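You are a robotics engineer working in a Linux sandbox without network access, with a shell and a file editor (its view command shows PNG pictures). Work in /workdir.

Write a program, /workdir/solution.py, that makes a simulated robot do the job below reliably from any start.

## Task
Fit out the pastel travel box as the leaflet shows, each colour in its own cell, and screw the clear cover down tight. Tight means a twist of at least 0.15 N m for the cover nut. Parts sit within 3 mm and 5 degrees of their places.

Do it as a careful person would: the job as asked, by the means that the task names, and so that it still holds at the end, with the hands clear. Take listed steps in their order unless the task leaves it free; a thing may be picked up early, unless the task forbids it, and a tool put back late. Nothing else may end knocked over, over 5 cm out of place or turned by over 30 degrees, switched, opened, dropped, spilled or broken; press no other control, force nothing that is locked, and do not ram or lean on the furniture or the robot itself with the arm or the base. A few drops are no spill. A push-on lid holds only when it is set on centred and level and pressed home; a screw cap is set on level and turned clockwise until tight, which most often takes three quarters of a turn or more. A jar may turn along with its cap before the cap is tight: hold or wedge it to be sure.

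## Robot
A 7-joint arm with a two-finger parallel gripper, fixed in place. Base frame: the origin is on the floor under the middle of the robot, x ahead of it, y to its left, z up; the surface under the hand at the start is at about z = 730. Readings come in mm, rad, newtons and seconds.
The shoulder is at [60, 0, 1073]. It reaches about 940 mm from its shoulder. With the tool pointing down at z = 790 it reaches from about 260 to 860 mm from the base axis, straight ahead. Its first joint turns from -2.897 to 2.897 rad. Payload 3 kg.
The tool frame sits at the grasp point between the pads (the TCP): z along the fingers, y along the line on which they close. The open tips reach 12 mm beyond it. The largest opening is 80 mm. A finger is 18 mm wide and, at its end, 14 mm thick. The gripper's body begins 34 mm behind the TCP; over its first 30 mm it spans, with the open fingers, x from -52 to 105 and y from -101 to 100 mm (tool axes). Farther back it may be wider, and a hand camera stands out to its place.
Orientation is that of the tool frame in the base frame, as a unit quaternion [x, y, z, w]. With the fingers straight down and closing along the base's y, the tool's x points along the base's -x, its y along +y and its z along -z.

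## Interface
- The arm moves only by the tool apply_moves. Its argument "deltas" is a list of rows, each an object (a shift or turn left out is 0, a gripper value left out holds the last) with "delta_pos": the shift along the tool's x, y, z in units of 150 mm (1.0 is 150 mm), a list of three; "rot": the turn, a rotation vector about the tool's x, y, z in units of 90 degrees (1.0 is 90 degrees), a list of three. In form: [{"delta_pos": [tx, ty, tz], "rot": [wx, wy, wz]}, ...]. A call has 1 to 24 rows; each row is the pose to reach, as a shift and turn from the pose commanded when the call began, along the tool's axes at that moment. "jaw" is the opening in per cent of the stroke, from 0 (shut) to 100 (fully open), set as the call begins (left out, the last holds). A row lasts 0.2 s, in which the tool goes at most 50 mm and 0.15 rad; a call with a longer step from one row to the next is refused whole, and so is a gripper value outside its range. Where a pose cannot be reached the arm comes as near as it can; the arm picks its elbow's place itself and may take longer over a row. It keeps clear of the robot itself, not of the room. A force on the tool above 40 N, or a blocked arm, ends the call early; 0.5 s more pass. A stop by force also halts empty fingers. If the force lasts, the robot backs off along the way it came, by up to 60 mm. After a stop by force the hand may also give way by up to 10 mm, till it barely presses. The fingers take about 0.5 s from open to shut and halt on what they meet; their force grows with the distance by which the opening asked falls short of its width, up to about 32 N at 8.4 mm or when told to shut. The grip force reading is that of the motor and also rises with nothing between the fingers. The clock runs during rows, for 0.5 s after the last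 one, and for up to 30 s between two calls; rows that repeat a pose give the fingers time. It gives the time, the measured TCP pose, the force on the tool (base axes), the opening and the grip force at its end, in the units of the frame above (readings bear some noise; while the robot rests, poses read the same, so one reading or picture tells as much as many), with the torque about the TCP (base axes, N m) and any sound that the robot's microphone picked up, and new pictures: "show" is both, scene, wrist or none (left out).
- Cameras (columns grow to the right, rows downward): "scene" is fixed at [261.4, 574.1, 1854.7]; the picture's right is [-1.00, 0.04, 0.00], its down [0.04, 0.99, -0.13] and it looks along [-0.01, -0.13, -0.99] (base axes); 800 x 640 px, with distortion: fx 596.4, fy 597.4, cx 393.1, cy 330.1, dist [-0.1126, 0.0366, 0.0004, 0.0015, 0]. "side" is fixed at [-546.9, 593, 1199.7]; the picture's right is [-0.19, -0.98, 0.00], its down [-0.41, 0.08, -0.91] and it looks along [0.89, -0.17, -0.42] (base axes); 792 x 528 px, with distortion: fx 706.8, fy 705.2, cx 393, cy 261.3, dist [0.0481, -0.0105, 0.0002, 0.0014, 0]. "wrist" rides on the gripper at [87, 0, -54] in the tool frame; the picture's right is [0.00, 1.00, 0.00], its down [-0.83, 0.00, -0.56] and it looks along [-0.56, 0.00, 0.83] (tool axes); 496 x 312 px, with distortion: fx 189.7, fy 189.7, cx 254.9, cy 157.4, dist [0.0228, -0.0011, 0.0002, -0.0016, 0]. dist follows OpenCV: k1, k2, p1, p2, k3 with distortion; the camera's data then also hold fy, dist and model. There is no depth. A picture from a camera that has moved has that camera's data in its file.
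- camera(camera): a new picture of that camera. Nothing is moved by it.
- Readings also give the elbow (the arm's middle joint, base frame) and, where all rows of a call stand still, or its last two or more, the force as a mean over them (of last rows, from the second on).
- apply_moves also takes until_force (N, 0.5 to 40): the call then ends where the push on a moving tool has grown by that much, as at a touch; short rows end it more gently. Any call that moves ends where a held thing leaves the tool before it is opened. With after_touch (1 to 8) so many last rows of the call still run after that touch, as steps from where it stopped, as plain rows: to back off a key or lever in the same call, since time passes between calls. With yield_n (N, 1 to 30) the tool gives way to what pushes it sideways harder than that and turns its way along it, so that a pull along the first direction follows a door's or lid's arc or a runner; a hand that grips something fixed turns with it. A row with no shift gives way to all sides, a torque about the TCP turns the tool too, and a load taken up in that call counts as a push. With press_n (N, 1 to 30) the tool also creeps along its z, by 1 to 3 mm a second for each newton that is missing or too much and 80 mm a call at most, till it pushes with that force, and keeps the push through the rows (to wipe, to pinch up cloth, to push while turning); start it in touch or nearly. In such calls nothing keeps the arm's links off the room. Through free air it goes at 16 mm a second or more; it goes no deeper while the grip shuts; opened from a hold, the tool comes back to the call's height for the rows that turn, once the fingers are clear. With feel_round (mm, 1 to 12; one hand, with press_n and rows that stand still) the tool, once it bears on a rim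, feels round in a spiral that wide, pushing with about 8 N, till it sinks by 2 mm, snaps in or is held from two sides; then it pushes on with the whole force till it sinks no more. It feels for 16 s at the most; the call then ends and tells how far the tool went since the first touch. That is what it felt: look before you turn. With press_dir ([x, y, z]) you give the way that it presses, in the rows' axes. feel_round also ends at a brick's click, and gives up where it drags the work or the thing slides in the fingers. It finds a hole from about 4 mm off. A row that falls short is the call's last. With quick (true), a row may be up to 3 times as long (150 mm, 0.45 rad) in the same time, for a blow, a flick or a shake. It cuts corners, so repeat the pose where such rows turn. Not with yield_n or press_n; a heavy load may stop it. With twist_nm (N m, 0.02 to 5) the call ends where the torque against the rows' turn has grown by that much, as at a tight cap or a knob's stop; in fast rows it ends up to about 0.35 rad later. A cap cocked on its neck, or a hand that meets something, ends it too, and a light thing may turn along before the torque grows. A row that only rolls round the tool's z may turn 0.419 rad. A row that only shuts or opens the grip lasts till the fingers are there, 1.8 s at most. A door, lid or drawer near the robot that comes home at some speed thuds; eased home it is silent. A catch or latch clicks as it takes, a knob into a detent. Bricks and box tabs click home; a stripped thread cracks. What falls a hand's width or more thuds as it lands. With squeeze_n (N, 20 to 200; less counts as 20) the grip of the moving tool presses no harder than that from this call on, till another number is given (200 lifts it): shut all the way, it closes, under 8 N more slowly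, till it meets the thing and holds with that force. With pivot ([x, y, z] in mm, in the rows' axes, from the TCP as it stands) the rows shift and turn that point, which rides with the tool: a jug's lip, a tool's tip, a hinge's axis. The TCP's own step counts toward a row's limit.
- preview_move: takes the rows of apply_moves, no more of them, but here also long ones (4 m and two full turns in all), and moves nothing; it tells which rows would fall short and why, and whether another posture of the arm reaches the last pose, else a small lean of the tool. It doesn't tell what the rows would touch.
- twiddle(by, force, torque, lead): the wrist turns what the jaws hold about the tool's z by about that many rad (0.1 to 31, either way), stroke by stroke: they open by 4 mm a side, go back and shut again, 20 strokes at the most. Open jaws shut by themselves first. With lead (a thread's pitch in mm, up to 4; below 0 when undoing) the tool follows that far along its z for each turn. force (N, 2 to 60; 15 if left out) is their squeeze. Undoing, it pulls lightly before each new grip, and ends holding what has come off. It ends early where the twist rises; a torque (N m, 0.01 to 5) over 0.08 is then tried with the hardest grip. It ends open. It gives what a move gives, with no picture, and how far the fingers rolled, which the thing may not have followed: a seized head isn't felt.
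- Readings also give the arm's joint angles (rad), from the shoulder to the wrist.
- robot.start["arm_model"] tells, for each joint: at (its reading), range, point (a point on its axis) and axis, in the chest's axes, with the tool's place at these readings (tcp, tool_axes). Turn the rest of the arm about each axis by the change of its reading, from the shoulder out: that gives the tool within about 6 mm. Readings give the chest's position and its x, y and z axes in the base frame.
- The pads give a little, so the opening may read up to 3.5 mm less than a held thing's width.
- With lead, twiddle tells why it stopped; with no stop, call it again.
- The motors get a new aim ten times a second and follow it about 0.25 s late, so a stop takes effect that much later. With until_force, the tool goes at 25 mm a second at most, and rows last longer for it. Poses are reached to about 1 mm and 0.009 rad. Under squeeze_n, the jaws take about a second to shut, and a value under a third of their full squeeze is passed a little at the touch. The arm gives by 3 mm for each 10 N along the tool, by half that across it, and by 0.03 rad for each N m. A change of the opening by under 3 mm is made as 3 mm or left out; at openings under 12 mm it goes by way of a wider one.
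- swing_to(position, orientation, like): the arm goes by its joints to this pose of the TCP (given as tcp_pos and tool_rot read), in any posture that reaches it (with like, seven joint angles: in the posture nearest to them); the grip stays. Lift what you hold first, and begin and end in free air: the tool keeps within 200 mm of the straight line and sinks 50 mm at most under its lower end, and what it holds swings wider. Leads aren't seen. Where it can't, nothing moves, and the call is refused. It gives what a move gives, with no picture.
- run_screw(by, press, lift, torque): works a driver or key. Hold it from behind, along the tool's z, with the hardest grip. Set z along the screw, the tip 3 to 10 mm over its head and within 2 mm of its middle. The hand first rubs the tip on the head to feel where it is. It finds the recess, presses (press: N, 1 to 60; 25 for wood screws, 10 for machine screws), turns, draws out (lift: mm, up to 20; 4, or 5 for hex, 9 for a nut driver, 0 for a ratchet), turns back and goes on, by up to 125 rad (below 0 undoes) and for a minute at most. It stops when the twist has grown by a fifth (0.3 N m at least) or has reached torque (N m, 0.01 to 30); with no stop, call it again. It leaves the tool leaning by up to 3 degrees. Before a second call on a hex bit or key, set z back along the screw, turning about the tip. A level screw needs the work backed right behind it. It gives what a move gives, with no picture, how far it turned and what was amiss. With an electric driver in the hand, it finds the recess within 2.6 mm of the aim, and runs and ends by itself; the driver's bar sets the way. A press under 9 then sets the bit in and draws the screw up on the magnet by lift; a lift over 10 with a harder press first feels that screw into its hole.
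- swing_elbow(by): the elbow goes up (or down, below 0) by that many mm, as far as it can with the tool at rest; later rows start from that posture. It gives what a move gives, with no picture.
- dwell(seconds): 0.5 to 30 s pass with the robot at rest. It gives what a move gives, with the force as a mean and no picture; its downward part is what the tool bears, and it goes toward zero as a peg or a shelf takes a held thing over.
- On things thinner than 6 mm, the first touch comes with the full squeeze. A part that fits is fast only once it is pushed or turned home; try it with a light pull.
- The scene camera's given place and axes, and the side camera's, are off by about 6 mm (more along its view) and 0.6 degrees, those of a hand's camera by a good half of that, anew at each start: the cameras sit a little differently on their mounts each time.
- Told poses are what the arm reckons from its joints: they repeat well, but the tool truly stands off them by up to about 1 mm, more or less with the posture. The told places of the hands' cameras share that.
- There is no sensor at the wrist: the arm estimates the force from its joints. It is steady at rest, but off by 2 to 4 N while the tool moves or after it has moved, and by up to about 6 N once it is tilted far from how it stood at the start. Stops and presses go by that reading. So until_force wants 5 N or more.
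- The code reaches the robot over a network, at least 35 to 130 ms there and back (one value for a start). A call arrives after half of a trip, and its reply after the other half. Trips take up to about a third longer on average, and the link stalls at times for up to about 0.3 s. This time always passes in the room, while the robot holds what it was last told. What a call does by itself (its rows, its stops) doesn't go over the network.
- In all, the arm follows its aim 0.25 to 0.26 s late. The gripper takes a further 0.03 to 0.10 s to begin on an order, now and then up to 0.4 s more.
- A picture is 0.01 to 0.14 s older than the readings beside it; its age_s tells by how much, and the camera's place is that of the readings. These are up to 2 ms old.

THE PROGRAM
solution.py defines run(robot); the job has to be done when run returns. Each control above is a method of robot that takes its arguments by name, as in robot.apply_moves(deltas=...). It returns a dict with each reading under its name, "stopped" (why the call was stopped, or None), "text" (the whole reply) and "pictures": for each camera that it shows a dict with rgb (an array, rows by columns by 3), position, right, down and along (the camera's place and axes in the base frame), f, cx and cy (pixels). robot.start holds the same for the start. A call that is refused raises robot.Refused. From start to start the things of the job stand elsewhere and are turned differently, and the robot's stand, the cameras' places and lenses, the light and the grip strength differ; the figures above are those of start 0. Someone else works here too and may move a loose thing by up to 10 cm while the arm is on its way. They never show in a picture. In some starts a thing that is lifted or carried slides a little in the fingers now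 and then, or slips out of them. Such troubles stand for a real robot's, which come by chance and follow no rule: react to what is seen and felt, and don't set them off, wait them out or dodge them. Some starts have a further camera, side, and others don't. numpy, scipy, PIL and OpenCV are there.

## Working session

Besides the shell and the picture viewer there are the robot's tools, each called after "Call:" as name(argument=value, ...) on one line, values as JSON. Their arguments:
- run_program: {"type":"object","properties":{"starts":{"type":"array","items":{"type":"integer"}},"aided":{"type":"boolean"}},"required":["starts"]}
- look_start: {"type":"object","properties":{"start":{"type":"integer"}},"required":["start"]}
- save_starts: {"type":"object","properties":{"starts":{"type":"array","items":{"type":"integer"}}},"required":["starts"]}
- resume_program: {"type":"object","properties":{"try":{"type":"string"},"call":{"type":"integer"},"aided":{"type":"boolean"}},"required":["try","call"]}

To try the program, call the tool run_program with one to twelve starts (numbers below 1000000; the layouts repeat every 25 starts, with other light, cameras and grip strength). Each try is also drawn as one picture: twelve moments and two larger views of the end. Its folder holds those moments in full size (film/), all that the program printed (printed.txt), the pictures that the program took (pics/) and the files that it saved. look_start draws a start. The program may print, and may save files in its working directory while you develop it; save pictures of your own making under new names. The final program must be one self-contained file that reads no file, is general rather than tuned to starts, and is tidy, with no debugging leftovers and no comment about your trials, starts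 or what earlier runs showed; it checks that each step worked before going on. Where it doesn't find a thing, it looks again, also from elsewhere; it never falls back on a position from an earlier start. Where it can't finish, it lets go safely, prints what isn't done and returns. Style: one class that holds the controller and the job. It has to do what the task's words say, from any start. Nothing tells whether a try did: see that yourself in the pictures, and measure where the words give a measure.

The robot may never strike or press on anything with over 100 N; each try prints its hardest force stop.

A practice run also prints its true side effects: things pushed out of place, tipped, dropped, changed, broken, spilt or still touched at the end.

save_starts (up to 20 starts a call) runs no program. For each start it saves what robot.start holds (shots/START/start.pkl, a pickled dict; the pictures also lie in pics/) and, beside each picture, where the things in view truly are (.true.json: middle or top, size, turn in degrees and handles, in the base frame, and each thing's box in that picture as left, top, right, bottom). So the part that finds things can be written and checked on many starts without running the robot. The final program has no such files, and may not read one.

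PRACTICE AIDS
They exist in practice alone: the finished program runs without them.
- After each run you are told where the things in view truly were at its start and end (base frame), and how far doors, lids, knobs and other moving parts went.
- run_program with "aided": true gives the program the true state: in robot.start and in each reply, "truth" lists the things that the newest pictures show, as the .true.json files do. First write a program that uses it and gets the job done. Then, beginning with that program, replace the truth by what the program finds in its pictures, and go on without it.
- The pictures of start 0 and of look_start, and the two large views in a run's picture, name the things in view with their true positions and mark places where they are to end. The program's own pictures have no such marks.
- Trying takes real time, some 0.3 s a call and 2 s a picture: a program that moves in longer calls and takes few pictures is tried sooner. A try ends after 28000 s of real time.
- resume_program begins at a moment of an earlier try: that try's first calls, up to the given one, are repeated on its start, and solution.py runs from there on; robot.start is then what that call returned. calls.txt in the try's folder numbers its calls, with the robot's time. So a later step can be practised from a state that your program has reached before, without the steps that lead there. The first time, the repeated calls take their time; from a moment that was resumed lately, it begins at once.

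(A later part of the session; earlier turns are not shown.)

```bash
cd /workdir && cat src/h_job.py
```

```text
    # ---- the job ----

    def present(self, step):
        """Bring the held part just over its place; give the tool pose that seats it."""
        def goal():
            pose = self.seat(step.kind, self.grip, step.place)
            if pose is None:
                raise Trouble(f"the {step.kind.name} does not sit well in the fingers")
            return pose

        def above(height):
            pose = goal()
            sunk = (self.box @ step.place - pose @ self.grip)[2, 3]
            return shift(z=step.kind.entry + height + sunk) @ pose

        turning = 1.5 if step.kind is COVER else 0.3
        self.measure_grip(self.watch_box(lambda: above(50)), (3, 0.4, 3, 0.3, 4, turning))
        for _ in range(3):
            if self.measure_grip(self.watch_box(lambda: above(0), 1), (2, 0.4, 2, 0.3, 3, turning)) < 2:
                break
        self.move(above(-4))
        return goal()

    def insert(self, kind, goal):
        """Lower the held part, feeling round for the opening wherever it catches."""
        for reach in (0, 1.2, 1.2, 2, 2, 3):
            if reach:
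                part, angles = self.aim @ self.grip, np.radians(np.arange(22) * 50)
                radii = reach * np.minimum(1, 0.3 + np.arange(22) / 14)
                sway = 0 if kind is NUT else np.degrees(0.7 / kind.half[0])
                path = [nudge((r * np.cos(a), r * np.sin(a), -2, 0, 0, sway * r * np.sin(a * 0.45)))
                        for a, r in zip(angles, radii)] + [shift(z=-2)]
                self.follow([part @ row @ inv(self.grip) for row in path])
            stopped = self.move(shift(z=goal[2, 3] - self.aim[2, 3] - 3) @ self.aim, 4, until_force=6)
            if self.width < 1.5:
                raise Trouble(f"the {kind.name} left the fingers")
            if not stopped or self.tool[2, 3] - goal[2, 3] < kind.slack:
                return
        self.move(shift(z=goal[2, 3] + kind.entry + 10 - self.aim[2, 3]) @ self.aim, 5)
        raise Trouble(f"the {kind.name} does not go in")

    def press(self, step, along):
        """Push on a divider's top with the shut fingers; give how far it stands proud."""
        poses = [self.box @ step.place @ shift(along, 0, 8) @ turn("z", yaw) @ DOWN @ shift(z=-TIP) for yaw in (0, 180)]
        pose = min(filter(self.reaches, poses), key=lambda p: abs(self.attitude(p)[2] - self.attitude(self.aim)[2]))
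        self.travel(shift(z=28) @ pose, jaw=0)
        self.move(shift(z=14) @ pose)
        self.move(shift(z=-4) @ pose, 2.5, until_force=8)
        proud = self.tool[2, 3] - pose[2, 3]
        self.move(shift(z=28) @ pose)
        return proud

    def view_place(self, step):
        yaw = azimuth((inv(self.bench) @ self.aim)[:3, 0])
        return self.watch_box(lambda: self.vantage((self.box @ step.place)[:3, 3], yaw, 110 + step.kind.half[0] / 2))

    def deviation(self, step, view):
        """A part's pose relative to its place."""
        hiding = [solid for solid in self.fixtures() if norm((solid[0] - self.box @ step.place)[:3, 3]) > 1]
        turning = min(4, 120 / step.kind.half[0])
        pose, quality = self.fit(step.kind, self.box @ step.place, [view], (3, 3, 0.5, 0.3, 0.3, turning), hiding)
        if quality < 0.27:
            raise Trouble(f"the {step.kind.name} is not in its place")
        return inv(self.box @ step.place) @ pose

    def drag(self, start, goal):
        """Press lightly on a part with the shut fingers at one tool pose, and take it along to another."""
        self.travel(shift(z=28) @ start, jaw=0)
        self.move(shift(z=10) @ start)
        self.move(shift(z=-4) @ start, 2, until_force=5)
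        sunk = shift(z=self.tool[2, 3] - start[2, 3] - 2.5)
        self.follow([sunk @ start] * 2 + self.line(sunk @ start, sunk @ goal, 1) + [sunk @ goal] * 2)
        self.rise(28)

    def align(self, step):
        """Check a pastel in its cell, and draw it to the middle under the finger tips if it lies off."""
        for distance, angle in ((1.7, 3), (1.7, 3), (2, 3.5), (2.4, 4)):
            error = self.deviation(step, self.view_place(step))
            if norm(error[:2, 3]) < distance and abs(azimuth(error[:3, 0])) < angle:
                return
            top = self.box @ step.place @ shift(z=9.5)
            start = top @ shift(*error[:2, 3]) @ turn("z", azimuth(error[:3, 0]))
            touch = self.fingertip([shift(z=1.5) @ top], self.fixtures(), (90, 270))
            if touch is None:
                break
            self.drag(start @ touch, top @ touch)
        raise Trouble(f"the {step.colour} pastel does not lie straight")

    def wrench(self):
        """Turn a nut with the hardest grip; tell whether it stands so fast that its flats force the fingers apart.

        That takes about twice the twist that counts as tight, and shows more clearly than the arm's torque does.
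        """
        self.set_jaws(0)
        narrowest = self.width
        for _ in range(28):
            self.follow([self.aim @ turn("z", 5)])
            narrowest = min(narrowest, self.width)
            if self.width > narrowest + 1:
                return True
        return False

    def tighten(self, step):
        """Run a nut down its stud, then turn it tight."""
        def over(height):
            bearing = self.attitude(self.box @ step.place @ DOWN)[1]
            return shift(*carry(self.box @ step.place, UP * height)) @ turn("z", bearing + 225) @ DOWN

        proud, snug = 5, False
        for _ in range(12):
            view = self.watch_box(lambda: over(55), 4, jaw=NUT.opening / 0.8)
            nut, quality = self.fit(NUT, self.box @ step.place @ shift(z=proud), [view], (0.3, 0.3, 3, 0, 0, 0))
            if quality < 0.3:
                raise Trouble("the nut is not on its stud")
            proud = max(0, (nut - self.box @ step.place)[2, 3])
            self.move(over(30))
            self.move(over(proud + 8.5), 5, until_force=8)
            if snug and proud < 2.5:
                tight, snug = self.wrench(), False
            else:
                angle = -4 if snug else min(2 * np.pi * proud + 2, 25)
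                stopped = self.note(self.robot.twiddle(by=angle, force=15, lead=np.sign(angle)))["stopped"]
                tight, snug = False, angle > 0 and ("twist" in (stopped or "") or proud < 1)
                self.aim = self.tool.copy()
            self.release(NUT.opening)
            self.rise(5)
            if tight:
                return
        raise Trouble("the nut does not get tight")

    def choose(self, step):
        """The loose part for a step; of several, one in the box or else the one nearest to the leaflet."""
        parts = [part for part in self.parts if part.kind is step.kind and part.colour == step.colour]
        if not parts:
            raise Trouble(f"the {step.name} is not to be seen")
        return min(parts, key=lambda part: (not self.over_box(part.pose[:3, 3]),
                                            gaps([(part.pose, np.ones(3))], moved(self.bench, LEAFLET.solids)).min()))

    def bring(self, step, part):
        """Fetch a part and put it in its place."""
        kind = step.kind
        for _ in range(4):
            self.make_way(part, step.place)
            if self.take(part, step.place):
                break
            if kind in DIVIDERS and abs(self.grip[1, 2]) > 0.7:
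                self.stand_up()
            else:
                self.park()
        else:
            raise Trouble(f"there is no good grip on the {kind.name}")
        goal = self.present(step)
        if kind is PASTEL:
            self.move(goal, 4, until_force=6)
        else:
            self.insert(kind, goal)
        part.pose = self.box @ step.place
        self.release(kind.opening)

    def install(self, step):
        """Fit one part and check it. A pastel that is in its cell or a nut that is on its stud stays there."""
        kind, part = step.kind, self.choose(step)
        x, y, z = abs(carry(inv(self.box @ step.place), part.pose[:3, 3]))
        if not (kind is PASTEL and max(x, y) < 10 and z < 3 or kind is NUT and max(x, y) < 4 and z < 12):
            self.bring(step, part)
        if kind is NUT:
            self.tighten(step)
        if kind in DIVIDERS and max(abs(self.press(step, sign * kind.half[0] * 0.7)) for sign in (1, -1)) > 2:
            raise Trouble(f"the {step.name} is not home")
        if kind is PASTEL:
            self.align(step)
        elif norm(self.deviation(step, self.view_place(step))[:3, 3]) > 3:
            raise Trouble(f"the {step.name} is not in its place")
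        self.parts = [other for other in self.parts if other is not part]
        step.done = True

    def let_go(self):
        """Put down what is held and take the empty hand up."""
        if self.held and self.width > 1.5:
            self.rise(30)
            self.regain_box()
            self.park()
        self.held = self.grip = None
        self.set_jaws(min(80, self.width + 8))
        self.rise(60)

    def persist(self, action, step=None):
        """Try an action till it works, finding out anew where things are after each mishap."""
        for attempt in range(ATTEMPTS):
            try:
                if attempt and self.box is not None:
                    self.let_go()
                    if step:
                        self.regain_box()
                        self.survey(step)
                return action(step) if step else action()
            except (Trouble, self.robot.Refused):
                if attempt == ATTEMPTS - 1:
                    raise

    def work(self):
        try:
            self.persist(self.find_box)
            self.persist(self.survey)
            for step in self.steps:
                self.persist(self.install, step)
            print("The box is fitted out and both nuts are tight.")
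        except (Trouble, self.robot.Refused) as trouble:
            print(f"Stopped: {trouble}. Not done:", ", ".join(step.name for step in self.steps if not step.done))
        try:
            self.let_go()
        except (Trouble, self.robot.Refused):
            self.move(shift(z=-150) @ self.aim, 4, until_force=5)
            self.release(min(80, self.width + 10))


def run(robot):
    BoxFitter(robot).work()
```

```bash
cd /workdir && cat src/g_hands.py
```

```text
    # ---- taking and setting down ----

    def seat(self, kind, grip, place):
        """The tool pose that puts a part at its place with that grip, if the hand has room there."""
        obstacles = self.fixtures()
        poses = [self.box @ place @ turn("z", yaw) @ inv(grip) for yaw in range(0, 360, kind.symmetry)]
        for pose in sorted(poses, key=lambda p: abs(self.attitude(p)[2] - self.attitude(self.aim)[2])):
            if kind is PASTEL:
                pose = shift(z=RIM + 1.2 - self.tip_height(pose, kind.opening)) @ pose
            if (angle_between(pose[:3, 2], -UP) < kind.lean and self.reaches(pose)
                    and self.room([pose], kind.opening, obstacles) > 0.5):
                return pose
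        return None

    def plan_grasp(self, part, place, dearest=np.inf, obstacles=None):
        """The best way to take a part: with room for the hand, and if possible fit for its place."""
        kind, obstacles = part.kind, obstacles or self.obstacles(part)
        obstacles = [solid for solid, gap in zip(obstacles, gaps([(part.pose, kind.half)], obstacles)[0]) if gap < 130]
        quarter = uprighting(part.pose) if kind in DIVIDERS else np.eye(4)
        height, best = abs(quarter[:3, 2]) @ kind.half, None
        flat = height < kind.half[2]
        for cost, yaw, width, offset, level, roll, pitch in FLAT_HOLDS if flat else kind.holds:
            if cost >= dearest:
                break
            level += 9 * abs(np.sin(np.radians(pitch))) * flat
            side = quarter @ turn("z", yaw)
            pinch = shift(offset, 0, level) @ DOWN @ turn("y", pitch) @ shift(z=-TIP)
            tool = part.pose @ side @ shift(z=-height) @ turn("x", roll) @ shift(z=height) @ pinch
            cost += abs(self.attitude(tool)[2] - 200) / 1000 + angle_between(tool[:3, 2], -UP) / 100
            cost += 2 * sum(norm((tool - failed)[:3] * (30, 30, 30, 1)) < 9 for failed in self.failed_grasps)
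            opening = width + max(10, 4 + 4 * height * abs(np.sin(np.radians(roll))))
            if cost >= dearest or not self.reaches(tool) or (gap := self.room([tool], opening, obstacles)) < 0.3:
                continue
            gap = min(gap, self.room([tool @ shift(z=-z) for z in (15, 45)], opening, obstacles))
            cost += 1.5 * max(0, 3 - gap)
            if gap >= 0.3 and cost < dearest:
                grip = inv(side @ pinch)
                square = not flat and width < 30 and not (roll and kind is PASTEL)
                direct = square and self.seat(kind, grip, place) is not None
                cost += 4 * (not direct)
                if cost < dearest:
                    dearest, best = cost, SimpleNamespace(cost=cost, tool=tool, grip=grip, width=width,
                                                          opening=opening, direct=direct, gap=gap)
        return best

    def view_part(self, part, yaw):
        self.travel(self.vantage(part.pose[:3, 3], yaw, 130 + part.kind.half[0] / 3), jaw=50)
        return self.look()

    def locate(self, part, views):
        """Correct a part's pose from close views."""
        pose, quality = self.examine(part.kind, part.pose, views, self.scenery(part))
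        if quality < 0.35 or part.colour and self.misfit(self.shade(PASTEL, pose, views), part.colour) > 0.6:
            raise Trouble(f"the {part.kind.name} is not where it was")
        part.pose, part.quality = pose, quality

    def take(self, part, place):
        """Pick a part up; tell whether this grip will do for its place."""
        def plan():
            found = self.plan_grasp(part, place)
            if found is None:
                raise Trouble(f"the hand cannot get at the {part.kind.name}")
            return found

        grasp = plan()
        heading = azimuth((inv(self.bench) @ grasp.tool)[:3, 0])
        aside = 50 * (part.kind in DIVIDERS) * (1 if self.attitude(grasp.tool)[2] < 200 else -1)
        views = [self.view_part(part, heading + aside)]
        self.locate(part, views)
        for _ in range(3):
            grasp = plan()
            self.travel(grasp.tool @ shift(z=-45), jaw=grasp.opening / 0.8)
            before = part.pose
            views = views[:1] + [self.look()]
            self.locate(part, views)
            correction = part.pose @ inv(before)
            if norm(rotation_of(correction)) < 3 and norm((part.pose - before)[:3, 3]) < 2:
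                break
        goal = correction @ grasp.tool
        self.failed_grasps.append(goal)
        self.move(goal @ shift(z=-22))
        if self.move(goal, 5, until_force=8) and norm((goal - self.tool)[:3, 3]) > 2.5:
            raise Trouble(f"the fingers met something on their way to the {part.kind.name}")
        missed = (inv(self.tool) @ goal)[:3, 3]
        self.set_jaws(0)
        if not grasp.width - 3.5 < self.width < grasp.width + 2.5 or self.width < 1.5:
            raise Trouble(f"the fingers did not close on the {part.kind.name}")
        self.held, self.grip = part, shift(missed[0], 0, missed[2]) @ grasp.grip
        if self.follow([goal @ shift(z=-z) for z in (3, 8, 16, 30, 45)], jaw=0) or self.width < 1.5:
            raise Trouble(f"the {part.kind.name} did not come up")
        self.failed_grasps.pop()
        return grasp.direct

    def measure_grip(self, view, spread):
        """Correct where the held part sits in the fingers; give how far its corners have shifted."""
        kind = self.held.kind
        edges = kind.edges @ self.grip[:3, :3].T
        edges[:, 0] += self.grip[:3, 3]
        model = SimpleNamespace(**{**vars(kind), "edges": edges})
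        pose, firm = self.fit(model, self.tool, [view], (0.7, 0.4, 0.7, 0.3, 0.5, 0.3), starts=20)
        slid, quality = self.fit(model, self.tool, [view], spread)
        if quality > firm + 0.12:
            pose = slid
        elif firm < 0.25:
            return 0
        grip = inv(self.tool) @ pose @ self.grip
        change = norm(carry(grip, CORNERS * kind.half) - carry(self.grip, CORNERS * kind.half), axis=1).max()
        self.grip = grip
        return change

    def release(self, opening):
        """Open the fingers and draw them back."""
        self.set_jaws(opening)
        self.held = self.grip = None
        self.follow([shift(z=z) @ self.aim for z in (5, 15, 40)])

    def tool_for(self, pose):
        """The tool pose that has the held part at a pose on the mat, or as near as the finger tips allow."""
        tool = pose @ inv(self.grip)
        return shift(z=max(0, 0.6 - self.tip_height(tool, self.width + 9))) @ tool

    def set_down(self, pose):
        """Put the held part down at a pose on the bench."""
        part, goal = self.held, self.tool_for(pose)
        self.travel(shift(z=40) @ goal)
        self.move(shift(z=10) @ goal)
        self.move(shift(z=-3) @ goal, 3, until_force=5)
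        part.pose = pose
        self.release(self.width + 9)

    def free_pose(self, poses, room):
        """The first of the poses at which the held part has room and the hand can put it."""
        kind, scenery = self.held.kind, self.scenery() + moved(self.bench, HOLDERS)
        obstacles = self.obstacles()
        for pose in poses:
            if (self.lies_within(kind, pose) and gaps(moved(pose, kind.solids), scenery).min() > room
                    and self.reaches(tool := self.tool_for(pose)) and self.room([tool], self.width + 9, obstacles) > 0.3):
                return pose
        return None

    def park(self, shunned=None):
        """Set the held part down on a free and handy spot of the mat, or else where it was taken from.

        Where setting it level would lean the hand too far, the part is left to tip the rest of the way.
        """
        kind, now = self.held.kind, self.tool @ self.grip
        level = turn("z", azimuth(now[:3, 0])) @ inv(uprighting(now) if kind in DIVIDERS else np.eye(4))
        lean = swing((level @ inv(self.grip))[:3, 2], -UP)
        rest = spin(unit(lean) * max(0, norm(lean) - 32)) @ level
        spots = [carry(self.bench, (x, y, abs(rest[2, :3]) @ kind.half))
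                 for x, y in product(range(-380, 381, 20), range(-170, 61, 20))]
        spots = sorted((spot for spot in spots if shunned is None or norm(spot - shunned.pose[:3, 3]) > 200),
                       key=lambda spot: norm(spot - self.bench[:3, 3]) + norm(spot - now[:3, 3]) / 2)
        for room in (30, 18, 6):
            poses = (shift(*spot) @ turn("z", yaw) @ rest for spot, yaw in product(spots, outward(180, 30)))
            pose = self.free_pose((p for p in poses if self.lies_within(kind, p, -MAT_X + 15, MAT_X - 15)), room)
            if pose is not None:
                return self.set_down(pose)
        return self.set_down(self.held.pose)

    def fingertip(self, path, obstacles, yaws, lean=40):
        """The pose, relative to a frame, that rests the shut fingers on it and can follow it along a path; or None."""
        for pitch, yaw in product(outward(lean, 10), yaws):
            pose = turn("z", yaw) @ DOWN @ turn("y", pitch) @ shift(9 * np.sign(pitch), 0, -TIP)
            tools = [frame @ pose for frame in path]
            if all(map(self.reaches, tools)) and self.room(tools + [shift(z=28) @ tools[0]], 0, obstacles) > 1:
                return pose
        return None

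    def push(self, start, way, opening=0, force=7):
        """Lower the fingers at a tool pose and push with them along a way; give how far they got."""
        self.travel(shift(z=35) @ start, jaw=opening / 0.8)
        if self.move(start, 4, until_force=6) and self.tool[2, 3] > start[2, 3] + 3:
            raise Trouble("the fingers met something on their way down")
        self.move(shift(*way) @ start, 4, until_force=force)
        distance = (self.tool - start)[:3, 3] @ unit(way)
        self.move(shift(*unit(way) * -5) @ self.aim, 3)
        self.rise(35)
        return distance

    def has_lane(self, solids, way, obstacles):
        """Whether solids can slide along a way without running into anything."""
        allowed = np.minimum(1, gaps(solids, obstacles).min(0) - 1)
        return all((gaps(moved(shift(*way * t), solids), obstacles).min(0) > allowed).all() for t in np.linspace(0, 1, 12))

    def shove(self, part, place):
        """Push a part to where the hand can take it, a divider lengthwise; tell whether there was a way."""
        kind, start = part.kind, part.pose
        solids, obstacles = moved(start, kind.solids), self.obstacles(part)
        for distance, angle in product((30, 60, 100, 140, 180), range(0, 360, 180 if kind in DIVIDERS else 90)):
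            heading = turn("z", azimuth(start[:3, 0]) + angle)
            ahead, corners = heading[:3, 0], carry(start, CORNERS * kind.half)
            rear = corners[np.argsort(corners @ ahead)[:4]]
            target = SimpleNamespace(kind=kind, pose=shift(*ahead * distance) @ start)
            if not (self.lies_within(kind, target.pose) and self.has_lane(solids, ahead * distance, obstacles)):
                continue
            behind = shift(*(rear.mean(0) - 24 * ahead)[:2], rear[:, 2].min() + 2) @ heading
            path = [behind @ shift(x) for x in np.linspace(0, distance + 15, 8)]
            touch = self.fingertip(path, obstacles, (0, 180, 90, 270))
            run_up = 0 if touch is None else self.room([behind @ touch], 0, solids)
            if run_up > 3 and self.plan_grasp(target, place, 3 if kind in DIVIDERS else 6, obstacles):
                pushed = self.push(behind @ touch, ahead * (distance + run_up)) - run_up
                part.pose = shift(*ahead * max(pushed, 0)) @ start
                return True
        return False

    def shift_box(self, part, place):
        """Push the box a little way off a part beside it, from the inside; tell whether that was of use."""
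        box, solids = self.box, moved(self.box, self.contents())
        side = -np.sign(carry(inv(box), part.pose[:3, 3])[1])
        way = box[:3, 1] * side * 20
        start = box @ shift(0, 41 * side, FLOOR + 5) @ turn("z", -90) @ DOWN @ shift(z=-TIP)
        others = [solid for solid in self.obstacles(part) if not any(np.allclose(solid[0], own) for own, _ in solids)]
        if not (norm((box - self.bench)[:3, 3] + way) < 32 and self.reaches(start) and self.room([start], 60, solids) > 2
                and gaps(moved(part.pose, part.kind.solids), solids).min() < 40 and self.has_lane(solids, way, others)
                and self.plan_grasp(part, place, 3, others + moved(shift(*way), solids))):
            return False
        self.box = shift(*unit(way) * (self.push(start, way * 1.25, 60, 15) - 5)) @ box
        self.regain_box()
        return True

    def make_way(self, part, place):
        """See to it that the hand can get at a part, by pushing it or the box or by moving small neighbours aside."""
        def distance(other):
            return gaps([(other.pose, other.kind.half)], [(part.pose, part.kind.half)]).min()

        for _ in range(5):
            grasp = self.plan_grasp(part, place)
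            if grasp and grasp.gap > 2:
                return
            self.locate(part, [self.view_part(part, -90)])
            if self.shift_box(part, place) or not (grasp and grasp.direct) and self.shove(part, place):
                continue
            neighbours = [other for other in sorted(self.parts, key=distance) if other is not part
                          and other.kind in (PASTEL, NUT) and distance(other) < 130 and self.plan_grasp(other, place)]
            if grasp or not neighbours:
                return
            self.take(neighbours[0], place)
            self.park(part)

    def lies_within(self, kind, pose, left=-640, right=460):
        x, y, _ = carry(inv(self.bench) @ pose, CORNERS * kind.half).T
        return -195 < y.min() and y.max() < 280 and left < x.min() and x.max() < right

    def stand_up(self):
        """Let a divider that is held flat tip off the mat's edge, and push it upright against that edge."""
        part, obstacles = self.held, self.obstacles()
        here = carry(inv(self.bench), self.tool[:3, 3])
        down = np.sign((self.tool @ self.grip)[2, 1])
        brink = shift(2.5, 0, MAT_STEP + 2) @ turn("z", -90 * down) @ turn("x", 90 * down)
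        start, span = shift(33, 0, 1.6), part.kind.half[0]
        spots = sorted(product((-1, 1), np.arange(span - 190, 280 - span, 15)),
                       key=lambda spot: abs(spot[0] * MAT_X - here[0]) / 4 + abs(spot[1] + 60))
        for (room, lean), (side, y) in product(((25, 0), (8, 0), (8, 10)), spots):
            wall = self.bench @ shift(side * MAT_X, y, -MAT_STEP) @ turn("z", 90 - 90 * side)
            if self.free_pose([wall @ brink], room) is None:
                continue
            touch = self.fingertip([wall @ start @ shift(x) for x in (4, -12)], obstacles, (0, 180), lean)
            if touch is not None:
                break
        else:
            return self.park()
        self.travel(self.vantage(wall[:3, 3], -90, 150))
        view = self.look()
        wall = self.fit(MAT, self.bench, [view], (2, 0, 0, 0, 0, 0), self.scenery())[0] @ inv(self.bench) @ wall
        self.measure_grip(view, (3, 0.3, 1, 0.3, 2, 0.3))
        self.set_down(wall @ brink)
        self.push(wall @ start @ touch, -33 * wall[:3, 0])
        part.pose = wall @ shift(2.5, 0, 8) @ turn("z", 90)
```

```bash
cd /workdir && cat src/d_vision.py src/e_box.py
```

```text
    # ---- the cameras ----

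    def view_of(self, picture, on_hand):
        pose = shift(*picture["position"])
        axes = np.column_stack([picture["right"], picture["down"], picture["along"]])
        pose[:3, :3] = Rotation.from_matrix(axes).as_matrix()
        return SimpleNamespace(
            image=cv2.GaussianBlur(picture["rgb"].astype(np.float32), (0, 0), 0.6), pose=pose, tool=self.tool,
            focal=np.array([picture["f"], picture.get("fy", picture["f"])]), on_hand=on_hand,
            centre=np.array([picture["cx"], picture["cy"]]), distortion=picture.get("dist", [0] * 5),
            fingers=moved(self.tool, [(pose, half + 1) for pose, half in self.hand(self.width)[:4]]) * on_hand)

    def look(self, camera="wrist"):
        return self.view_of(self.robot.camera(camera=camera)["pictures"][camera], camera == "wrist")

    def eye(self, view):
        return view.pose @ self.lens if view.on_hand else view.pose

    @staticmethod
    def project(view, points):
        """Pixels of points given in the camera's frame."""
        x, y = (np.clip(points[..., k] / np.maximum(points[..., 2], 1), -2, 2) for k in (0, 1))
        k1, k2, p1, p2, k3 = view.distortion
        r = np.minimum(x * x + y * y, 3)
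        gain = 1 + r * (k1 + r * (k2 + r * k3))
        return view.centre + view.focal * np.stack([x * gain + 2 * p1 * x * y + p2 * (r + 2 * x * x),
                                                    y * gain + p1 * (r + 2 * y * y) + 2 * p2 * x * y], -1)

    def sight(self, view, points, solids=()):
        """The pixels of points, and which of them the view shows."""
        eye = self.eye(view)
        pixels = self.project(view, carry(inv(eye), points))
        inside = ((pixels > 2) & (pixels < np.array(view.image.shape[1::-1]) - 3)).all(-1)
        opaque = [solid for solid in solids if solid[1] is not COVER.half]
        inside[inside] = ~hidden(eye[:3, 3], points[inside], view.fingers + opaque)
        return pixels, inside

    @staticmethod
    def sample(view, pixels):
        return cv2.remap(view.image, pixels.astype(np.float32), None, cv2.INTER_LINEAR, None, cv2.BORDER_REPLICATE)

    def plan_view(self, view, plane, xs, ys, solids=()):
        """The picture redrawn on a plane, and where that is valid."""
        x, y = np.meshgrid(xs, ys)
        pixels, valid = self.sight(view, carry(plane, np.dstack([x, y, 0 * x])), solids)
        return self.sample(view, pixels), valid

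    def colours(self, views, plane, half):
        """The colours that the views show on a patch of a plane."""
        shown = [self.plan_view(view, plane, *(np.linspace(-h, h, 9) for h in half)) for view in views]
        return np.concatenate([image[valid] for image, valid in shown] + [np.full((1, 3), 100)])

    def probe(self, kind, pose, view, solids, spread, radius):
        """Search a view across each visible edge of a model.

        For every sample it gives how its pixel moves with the unknowns, and a table of the nearest
        edge in the picture, and of that edge's strength, for each quarter pixel of such a move.
        """
        eye = self.eye(view)
        edges, camera = kind.edges, inv(eye) @ pose
        exposure = np.einsum("nfk,nk->nf", edges[:, 4:], inv(camera)[:3, 3] - edges[:, 0])
        facing = exposure > 0
        outline, sharp = facing.sum(1) == 1, (edges[:, 4] * edges[:, 5]).sum(1) < 0.5
        bulge = np.einsum("nf,nfk->nk", np.where(outline[:, None], abs(exposure[:, ::-1]), 1), edges[:, 4:])
        points = edges[:, 0] + getattr(kind, "rounding", 0) * unit(bulge)
        pixels, seen = self.sight(view, carry(pose, points), solids)
        ends = self.project(view, carry(camera, points[:, None] + edges[:, 1:4])) - pixels[:, None]
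        along = unit(ends[:, 0])
        across = along[:, ::-1] * [-1, 1]
        widths = np.einsum("nfk,nk->nf", ends[:, 1:], across) * facing
        seen &= (outline | facing.all(1) & sharp) & ~(facing & (abs(widths) < 2.2)).any(1) | outline & ~sharp & seen
        if seen.sum() < 4:
            return None
        points, pixels, along, across = points[seen], pixels[seen], along[seen], across[seen]
        inward = np.sign(widths.sum(1))[seen] * outline[seen]

        slopes = []
        for k in np.flatnonzero(spread):
            step = np.eye(12)[k] * spread[k] / 100
            change = self.project(view, carry(inv(nudge(step[6:])) @ camera @ nudge(step), points)) - pixels
            slopes.append(100 * (change * across).sum(1))

        offsets = np.arange(-4 * radius - 3, 4 * radius + 4) / 4
        lines = pixels[:, None] + offsets[:, None] * across[:, None]
        profile = sum(self.sample(view, lines + k * along[:, None]) for k in (-1, 0, 1)) / 3
        rise = cv2.GaussianBlur(profile[:, 6:] - profile[:, :-6], (7, 1), 1.5)
        grey = rise.mean(2)
        contrast = np.sqrt(grey ** 2 + 3 * ((rise - grey[..., None]) ** 2).sum(2))
        strength = contrast / (contrast + 0.08 * (profile[:, 3:-3].mean(2) + 30))
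        if kind.tone is not None:
            strength *= np.where(inward[:, None] * (rise @ kind.tone) < 0, 0.4, 1)
        peaks = (contrast == maximum_filter(contrast, (1, 7))) & (strength > 0.25)
        peaks[:, [0, -1]] = False
        index = np.arange(peaks.shape[1])
        before = np.maximum.accumulate(np.where(peaks, index, -999), 1)
        after = np.minimum.accumulate(np.where(peaks, index, 999)[:, ::-1], 1)[:, ::-1]
        nearest = np.where(index - before < after - index, before, after)
        return np.transpose(slopes), nearest / 4 - radius, np.take_along_axis(strength, nearest.clip(0, index[-1]), 1)

    def fit(self, kind, pose, views, spread, solids=(), starts=150, lens=(0,) * 6):
        """Move a model till its edges lie on those in the views; give its pose and how well they agree.

        The spread tells how far off the pose may be along and about its own axes. With a spread for
        the lens, the hand camera's mounting is corrected along with it.
        """
        spread = np.r_[spread, lens].astype(float)
        free = spread > 0
        origin, mount, found, quality = pose, self.lens, np.zeros(free.sum()), 0
        nearest = min(norm(self.eye(view)[:3, 3] - pose[:3, 3]) / view.focal[0] for view in views)
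        size = norm(kind.edges[:, 0], axis=1).max()
        wide = int(np.clip(2 * (spread[:3].max() + size * np.radians(spread[3:].max())) / nearest, 5, 40))
        for radius, count in ((wide, starts), (6, starts // 4), (4, 1)):
            probes = [p for view in views if (p := self.probe(kind, pose, view, solids, spread, radius))]
            if not probes:
                return origin, 0
            slopes, targets, strengths = (np.concatenate(column) for column in zip(*probes))
            squares = (slopes[:, :, None] * slopes[:, None]).reshape(len(slopes), -1)
            steps = self.random.normal(size=(max(count, 1), len(found))) * radius / wide
            steps[0] = 0
            for blur in (3, 2, 2, 1.4, 1, 1, 0.7, 0.7):
                moves = steps @ slopes.T
                cells = np.arange(len(slopes)), np.clip((moves + radius) * 4 + 0.5, 0, 8 * radius).astype(int)
                misses = targets[cells] - moves
                weights = strengths[cells] * np.exp(-0.5 * (misses / blur) ** 2)
                normal = (weights @ squares).reshape(len(steps), len(found), -1) + 2 * np.eye(len(found))
                pull = (weights * misses) @ slopes - 2 * (found + steps)
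                steps += np.linalg.solve(normal, pull[..., None])[..., 0]
            best = np.argmax(weights.mean(1) - 0.004 * ((found + steps) ** 2).sum(1))
            found, quality = found + steps[best], weights[best].mean()
            step = np.zeros(12)
            step[free] = found * spread[free]
            pose, self.lens = origin @ nudge(step), mount @ nudge(step[6:])
        return pose, quality

    # ---- the box and the leaflet ----

    def spot_box(self, view):
        """The best match in a view for a brown frame, round a pale floor while it is empty: its score and pose."""
        cell = 5
        xs, ys = np.arange(-600, 1100, cell), np.arange(-1100, 1100, cell)
        ground = TABLE_Z + MAT_STEP if self.bench is None else self.bench[2, 3]
        image, valid = self.plan_view(view, shift(z=ground + RIM - 3), xs, ys)
        logs = np.log(image / self.white + 15)
        warmth, light = logs @ WARM, logs.mean(2)
        x, y = np.meshgrid(*[np.arange(-40, 41) * cell] * 2)
        best = (-np.inf, None)
        for yaw in range(0, 180, 5):
            u, v = abs(carry(turn("z", -yaw), np.dstack([x, y, 0 * x])).transpose(2, 0, 1)[:2])
            well, body, margin = (u < 124) & (v < 52), (u < 160) & (v < 68), (u < 180) & (v < 88)
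            cues = ([(warmth.clip(0.05, 0.35), margin & ~well, body)] if self.steps[0].done
                    else [(warmth, margin, body & ~well), (light, body, well)])
            score = 0
            for channel, area, mark in cues:
                pattern, area = area * (mark - mark[area].mean()) / mark[area].std() / area.sum(), area / area.sum()
                mean, square, match = (cv2.filter2D(a.astype(np.float32), -1, k) for a, k in
                                       ((channel, area), (channel ** 2, area), (channel, pattern)))
                score = score + match / np.sqrt(np.maximum(square - mean ** 2, 0) + 0.01) / len(cues)
            score *= cv2.filter2D(valid.astype(np.float32), -1, body / body.sum()) > 0.8
            row, column = np.unravel_index(score.argmax(), score.shape)
            if score.max() > best[0]:
                best = (score.max(), shift(xs[column], ys[row], ground) @ turn("z", yaw))
        return best

    def find_box(self):
        """Find the box and the leaflet, and calibrate the hand camera on the box."""
        for angle in (0, 20, -40, 60, -80):
            self.move(shift(z=max(0, 1100 - self.aim[2, 3]) if angle else 0) @ self.aim, jaw=100)
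            self.move(turn("z", angle) @ self.aim)
            score, pose = max((self.spot_box(self.look(name)) for name in ("scene", "wrist")), key=lambda s: s[0])
            if score < 0.5:
                continue
            if pose[:3, 1] @ (pose[:3, 3] - self.shoulder) < 0:
                pose = pose @ turn("z", 180)
            self.box = self.bench = pose
            if self.calibrate():
                return
        raise Trouble("the box is not to be seen")

    def calibrate(self):
        self.travel(self.bench @ shift(0, -30, 200) @ turn("z", -90) @ DOWN)
        views = [self.look()]
        score, pose = self.spot_box(views[0])
        if score < 0.5:
            return False
        pose = pose @ turn("z", 180 * (pose[:3, 0] @ self.bench[:3, 0] < 0))
        self.box, _ = self.fit(BOX, pose, views, (8, 8, 3, 0, 0, 3), moved(pose, BOX.solids), 400)
        self.bench, _ = self.fit(LEAFLET, self.box, views, (15, 15, 0, 0, 0, 3), starts=400)
        for x, y, yaw, pitch, roll in ((0, 0, -90, 20, 0), (0, 0, -90, 0, 18), (0, 0, -90, 0, -18),
                                       (-40, -10, -45, 10, 0), (-60, 0, 0, 10, 0), (0, 20, -90, -15, 0),
                                       (40, -10, -135, 10, 0), (60, 0, -175, 10, 0), (0, 0, -90, 0, 0)):
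            goal = self.box @ shift(x, y, 115) @ turn("z", yaw) @ DOWN @ spin((roll, pitch, 0))
            if self.reaches(goal):
                self.travel(goal)
                views.append(self.look())
        self.box, _ = self.fit(BOX, self.box, views, (3, 3, 3, 0, 0, 1), self.fixtures(), 60, (2, 2, 4, 0.4, 0.4, 0.4))
        self.box[2, 3] = self.feel_height(self.box @ shift(z=FLOOR) @ turn("z", -90) @ DOWN) - FLOOR
        self.box, quality = self.fit(BOX, self.box, views, (1, 1, 0, 0, 0, 0.3), self.fixtures(), 20,
                                     (1.5, 1.5, 1.5, 0.3, 0.3, 0.3))
        self.bench[2, 3] = self.box[2, 3]
        self.bench, _ = self.fit(LEAFLET, self.bench, views, (3, 3, 0, 0, 0, 1), moved(self.box, BOX.solids))
        floor = np.median(self.colours(views, self.box @ shift(z=FLOOR), (110, 35)), 0)
        self.white = floor / floor.mean()
        if self.handle_showing(self.box @ turn("z", 180), views) > self.handle_showing(self.box, views) + 0.2:
            self.box = self.box @ turn("z", 180)
        return quality > 0.5

    def handle_showing(self, pose, views):
        """How much brass is seen where the handle belongs."""
        return np.median(np.log(self.colours(views, pose @ shift(0, -83, 16), (35, 3)) + 15) @ WARM)

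    def feel_height(self, spot):
        """Touch a level surface with the shut fingers and give its height."""
        self.travel(spot @ shift(z=-45), jaw=0)
        self.move(spot @ shift(z=-22))
        if not self.move(spot, 2, until_force=5):
            raise Trouble("there is no surface where one was seen")
        self.follow([self.aim @ shift(z=1.5)] * 2)
        height = self.tool[2, 3] - 12
        self.move(spot @ shift(z=-70), jaw=100)
        return height

    def fit_box(self, pose, view, spread):
        """Fit the box with its dividers near a pose; the edges have to agree both along it and across it."""
        edges = [marking(rectangle(step.kind.half[0] - 5, 2), step.place @ shift(z=8))
                 for step in self.steps if step.done and step.kind in DIVIDERS]
        x, y, z = abs(BOX.edges[:, 0]).T
        edges = np.concatenate(edges + [BOX.edges[(x > 159) | (y > 66) | (z == RIM)]]) if edges else BOX.edges
        solids = moved(pose, self.contents())
        solids += moved(self.tool @ self.grip, self.held.kind.solids) if self.held else []
        whole, across = (SimpleNamespace(tone=WARM, edges=e) for e in (edges, edges[abs(edges[:, 1, 0]) < 0.5]))
        pose, quality = self.fit(whole, pose, [view], (spread, spread, 0, 0, 0, spread / 2), solids, 40 * spread)
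        return pose, min(quality, self.fit(across, pose, [view], (0.3, 0.3, 0, 0, 0, 0), solids, 1)[1])

    def watch_box(self, stand, spread=3, **options):
        """Look from a pose that depends on the box and correct the box's pose, searching for it if it is gone."""
        for again in (False, True):
            if again:
                self.regain_box()
            self.travel(stand(), **options)
            view = self.look()
            pose, quality = self.fit_box(self.box, view, spread)
            if quality > 0.3:
                self.box = pose
                break
        return view

    def regain_box(self):
        """Look for the box from above, where it was and round about."""
        for yaw, height in ((-90, 260), (0, 300), (-150, 330)):
            self.travel(self.vantage(self.box[:3, 3], yaw, height))
            view = self.look()
            spotted = self.spot_box(view)[1]
            spotted = spotted @ turn("z", 180 * (spotted[:3, 0] @ self.box[:3, 0] < 0))
            pose, quality = max((self.fit_box(guess, view, 6) for guess in (self.box, spotted)), key=lambda f: f[1])
            if quality > 0.35:
                self.box = pose
                return
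        raise Trouble("the box is not to be seen")

    def vantage(self, target, yaw, height):
        """A tool pose from which the hand camera looks down on a point, as steeply as can be."""
        obstacles = self.obstacles()
        for raised, turned, pitch in product((0, 50, 110), outward(180, 30), (20, 10, 0, -12, -25)):
            pose = self.bench @ turn("z", yaw + turned) @ DOWN @ turn("y", pitch)
            gaze = pose[:3, :3] @ [-0.375, 0, 0.927]
            pose[:3, 3] = target + gaze * (height + raised) / gaze[2] - pose[:3, :3] @ [87, 0, -54]
            if self.reaches(pose) and self.clearance([pose], obstacles) > 20:
                return pose
        raise Trouble("there is no place to look from")
```

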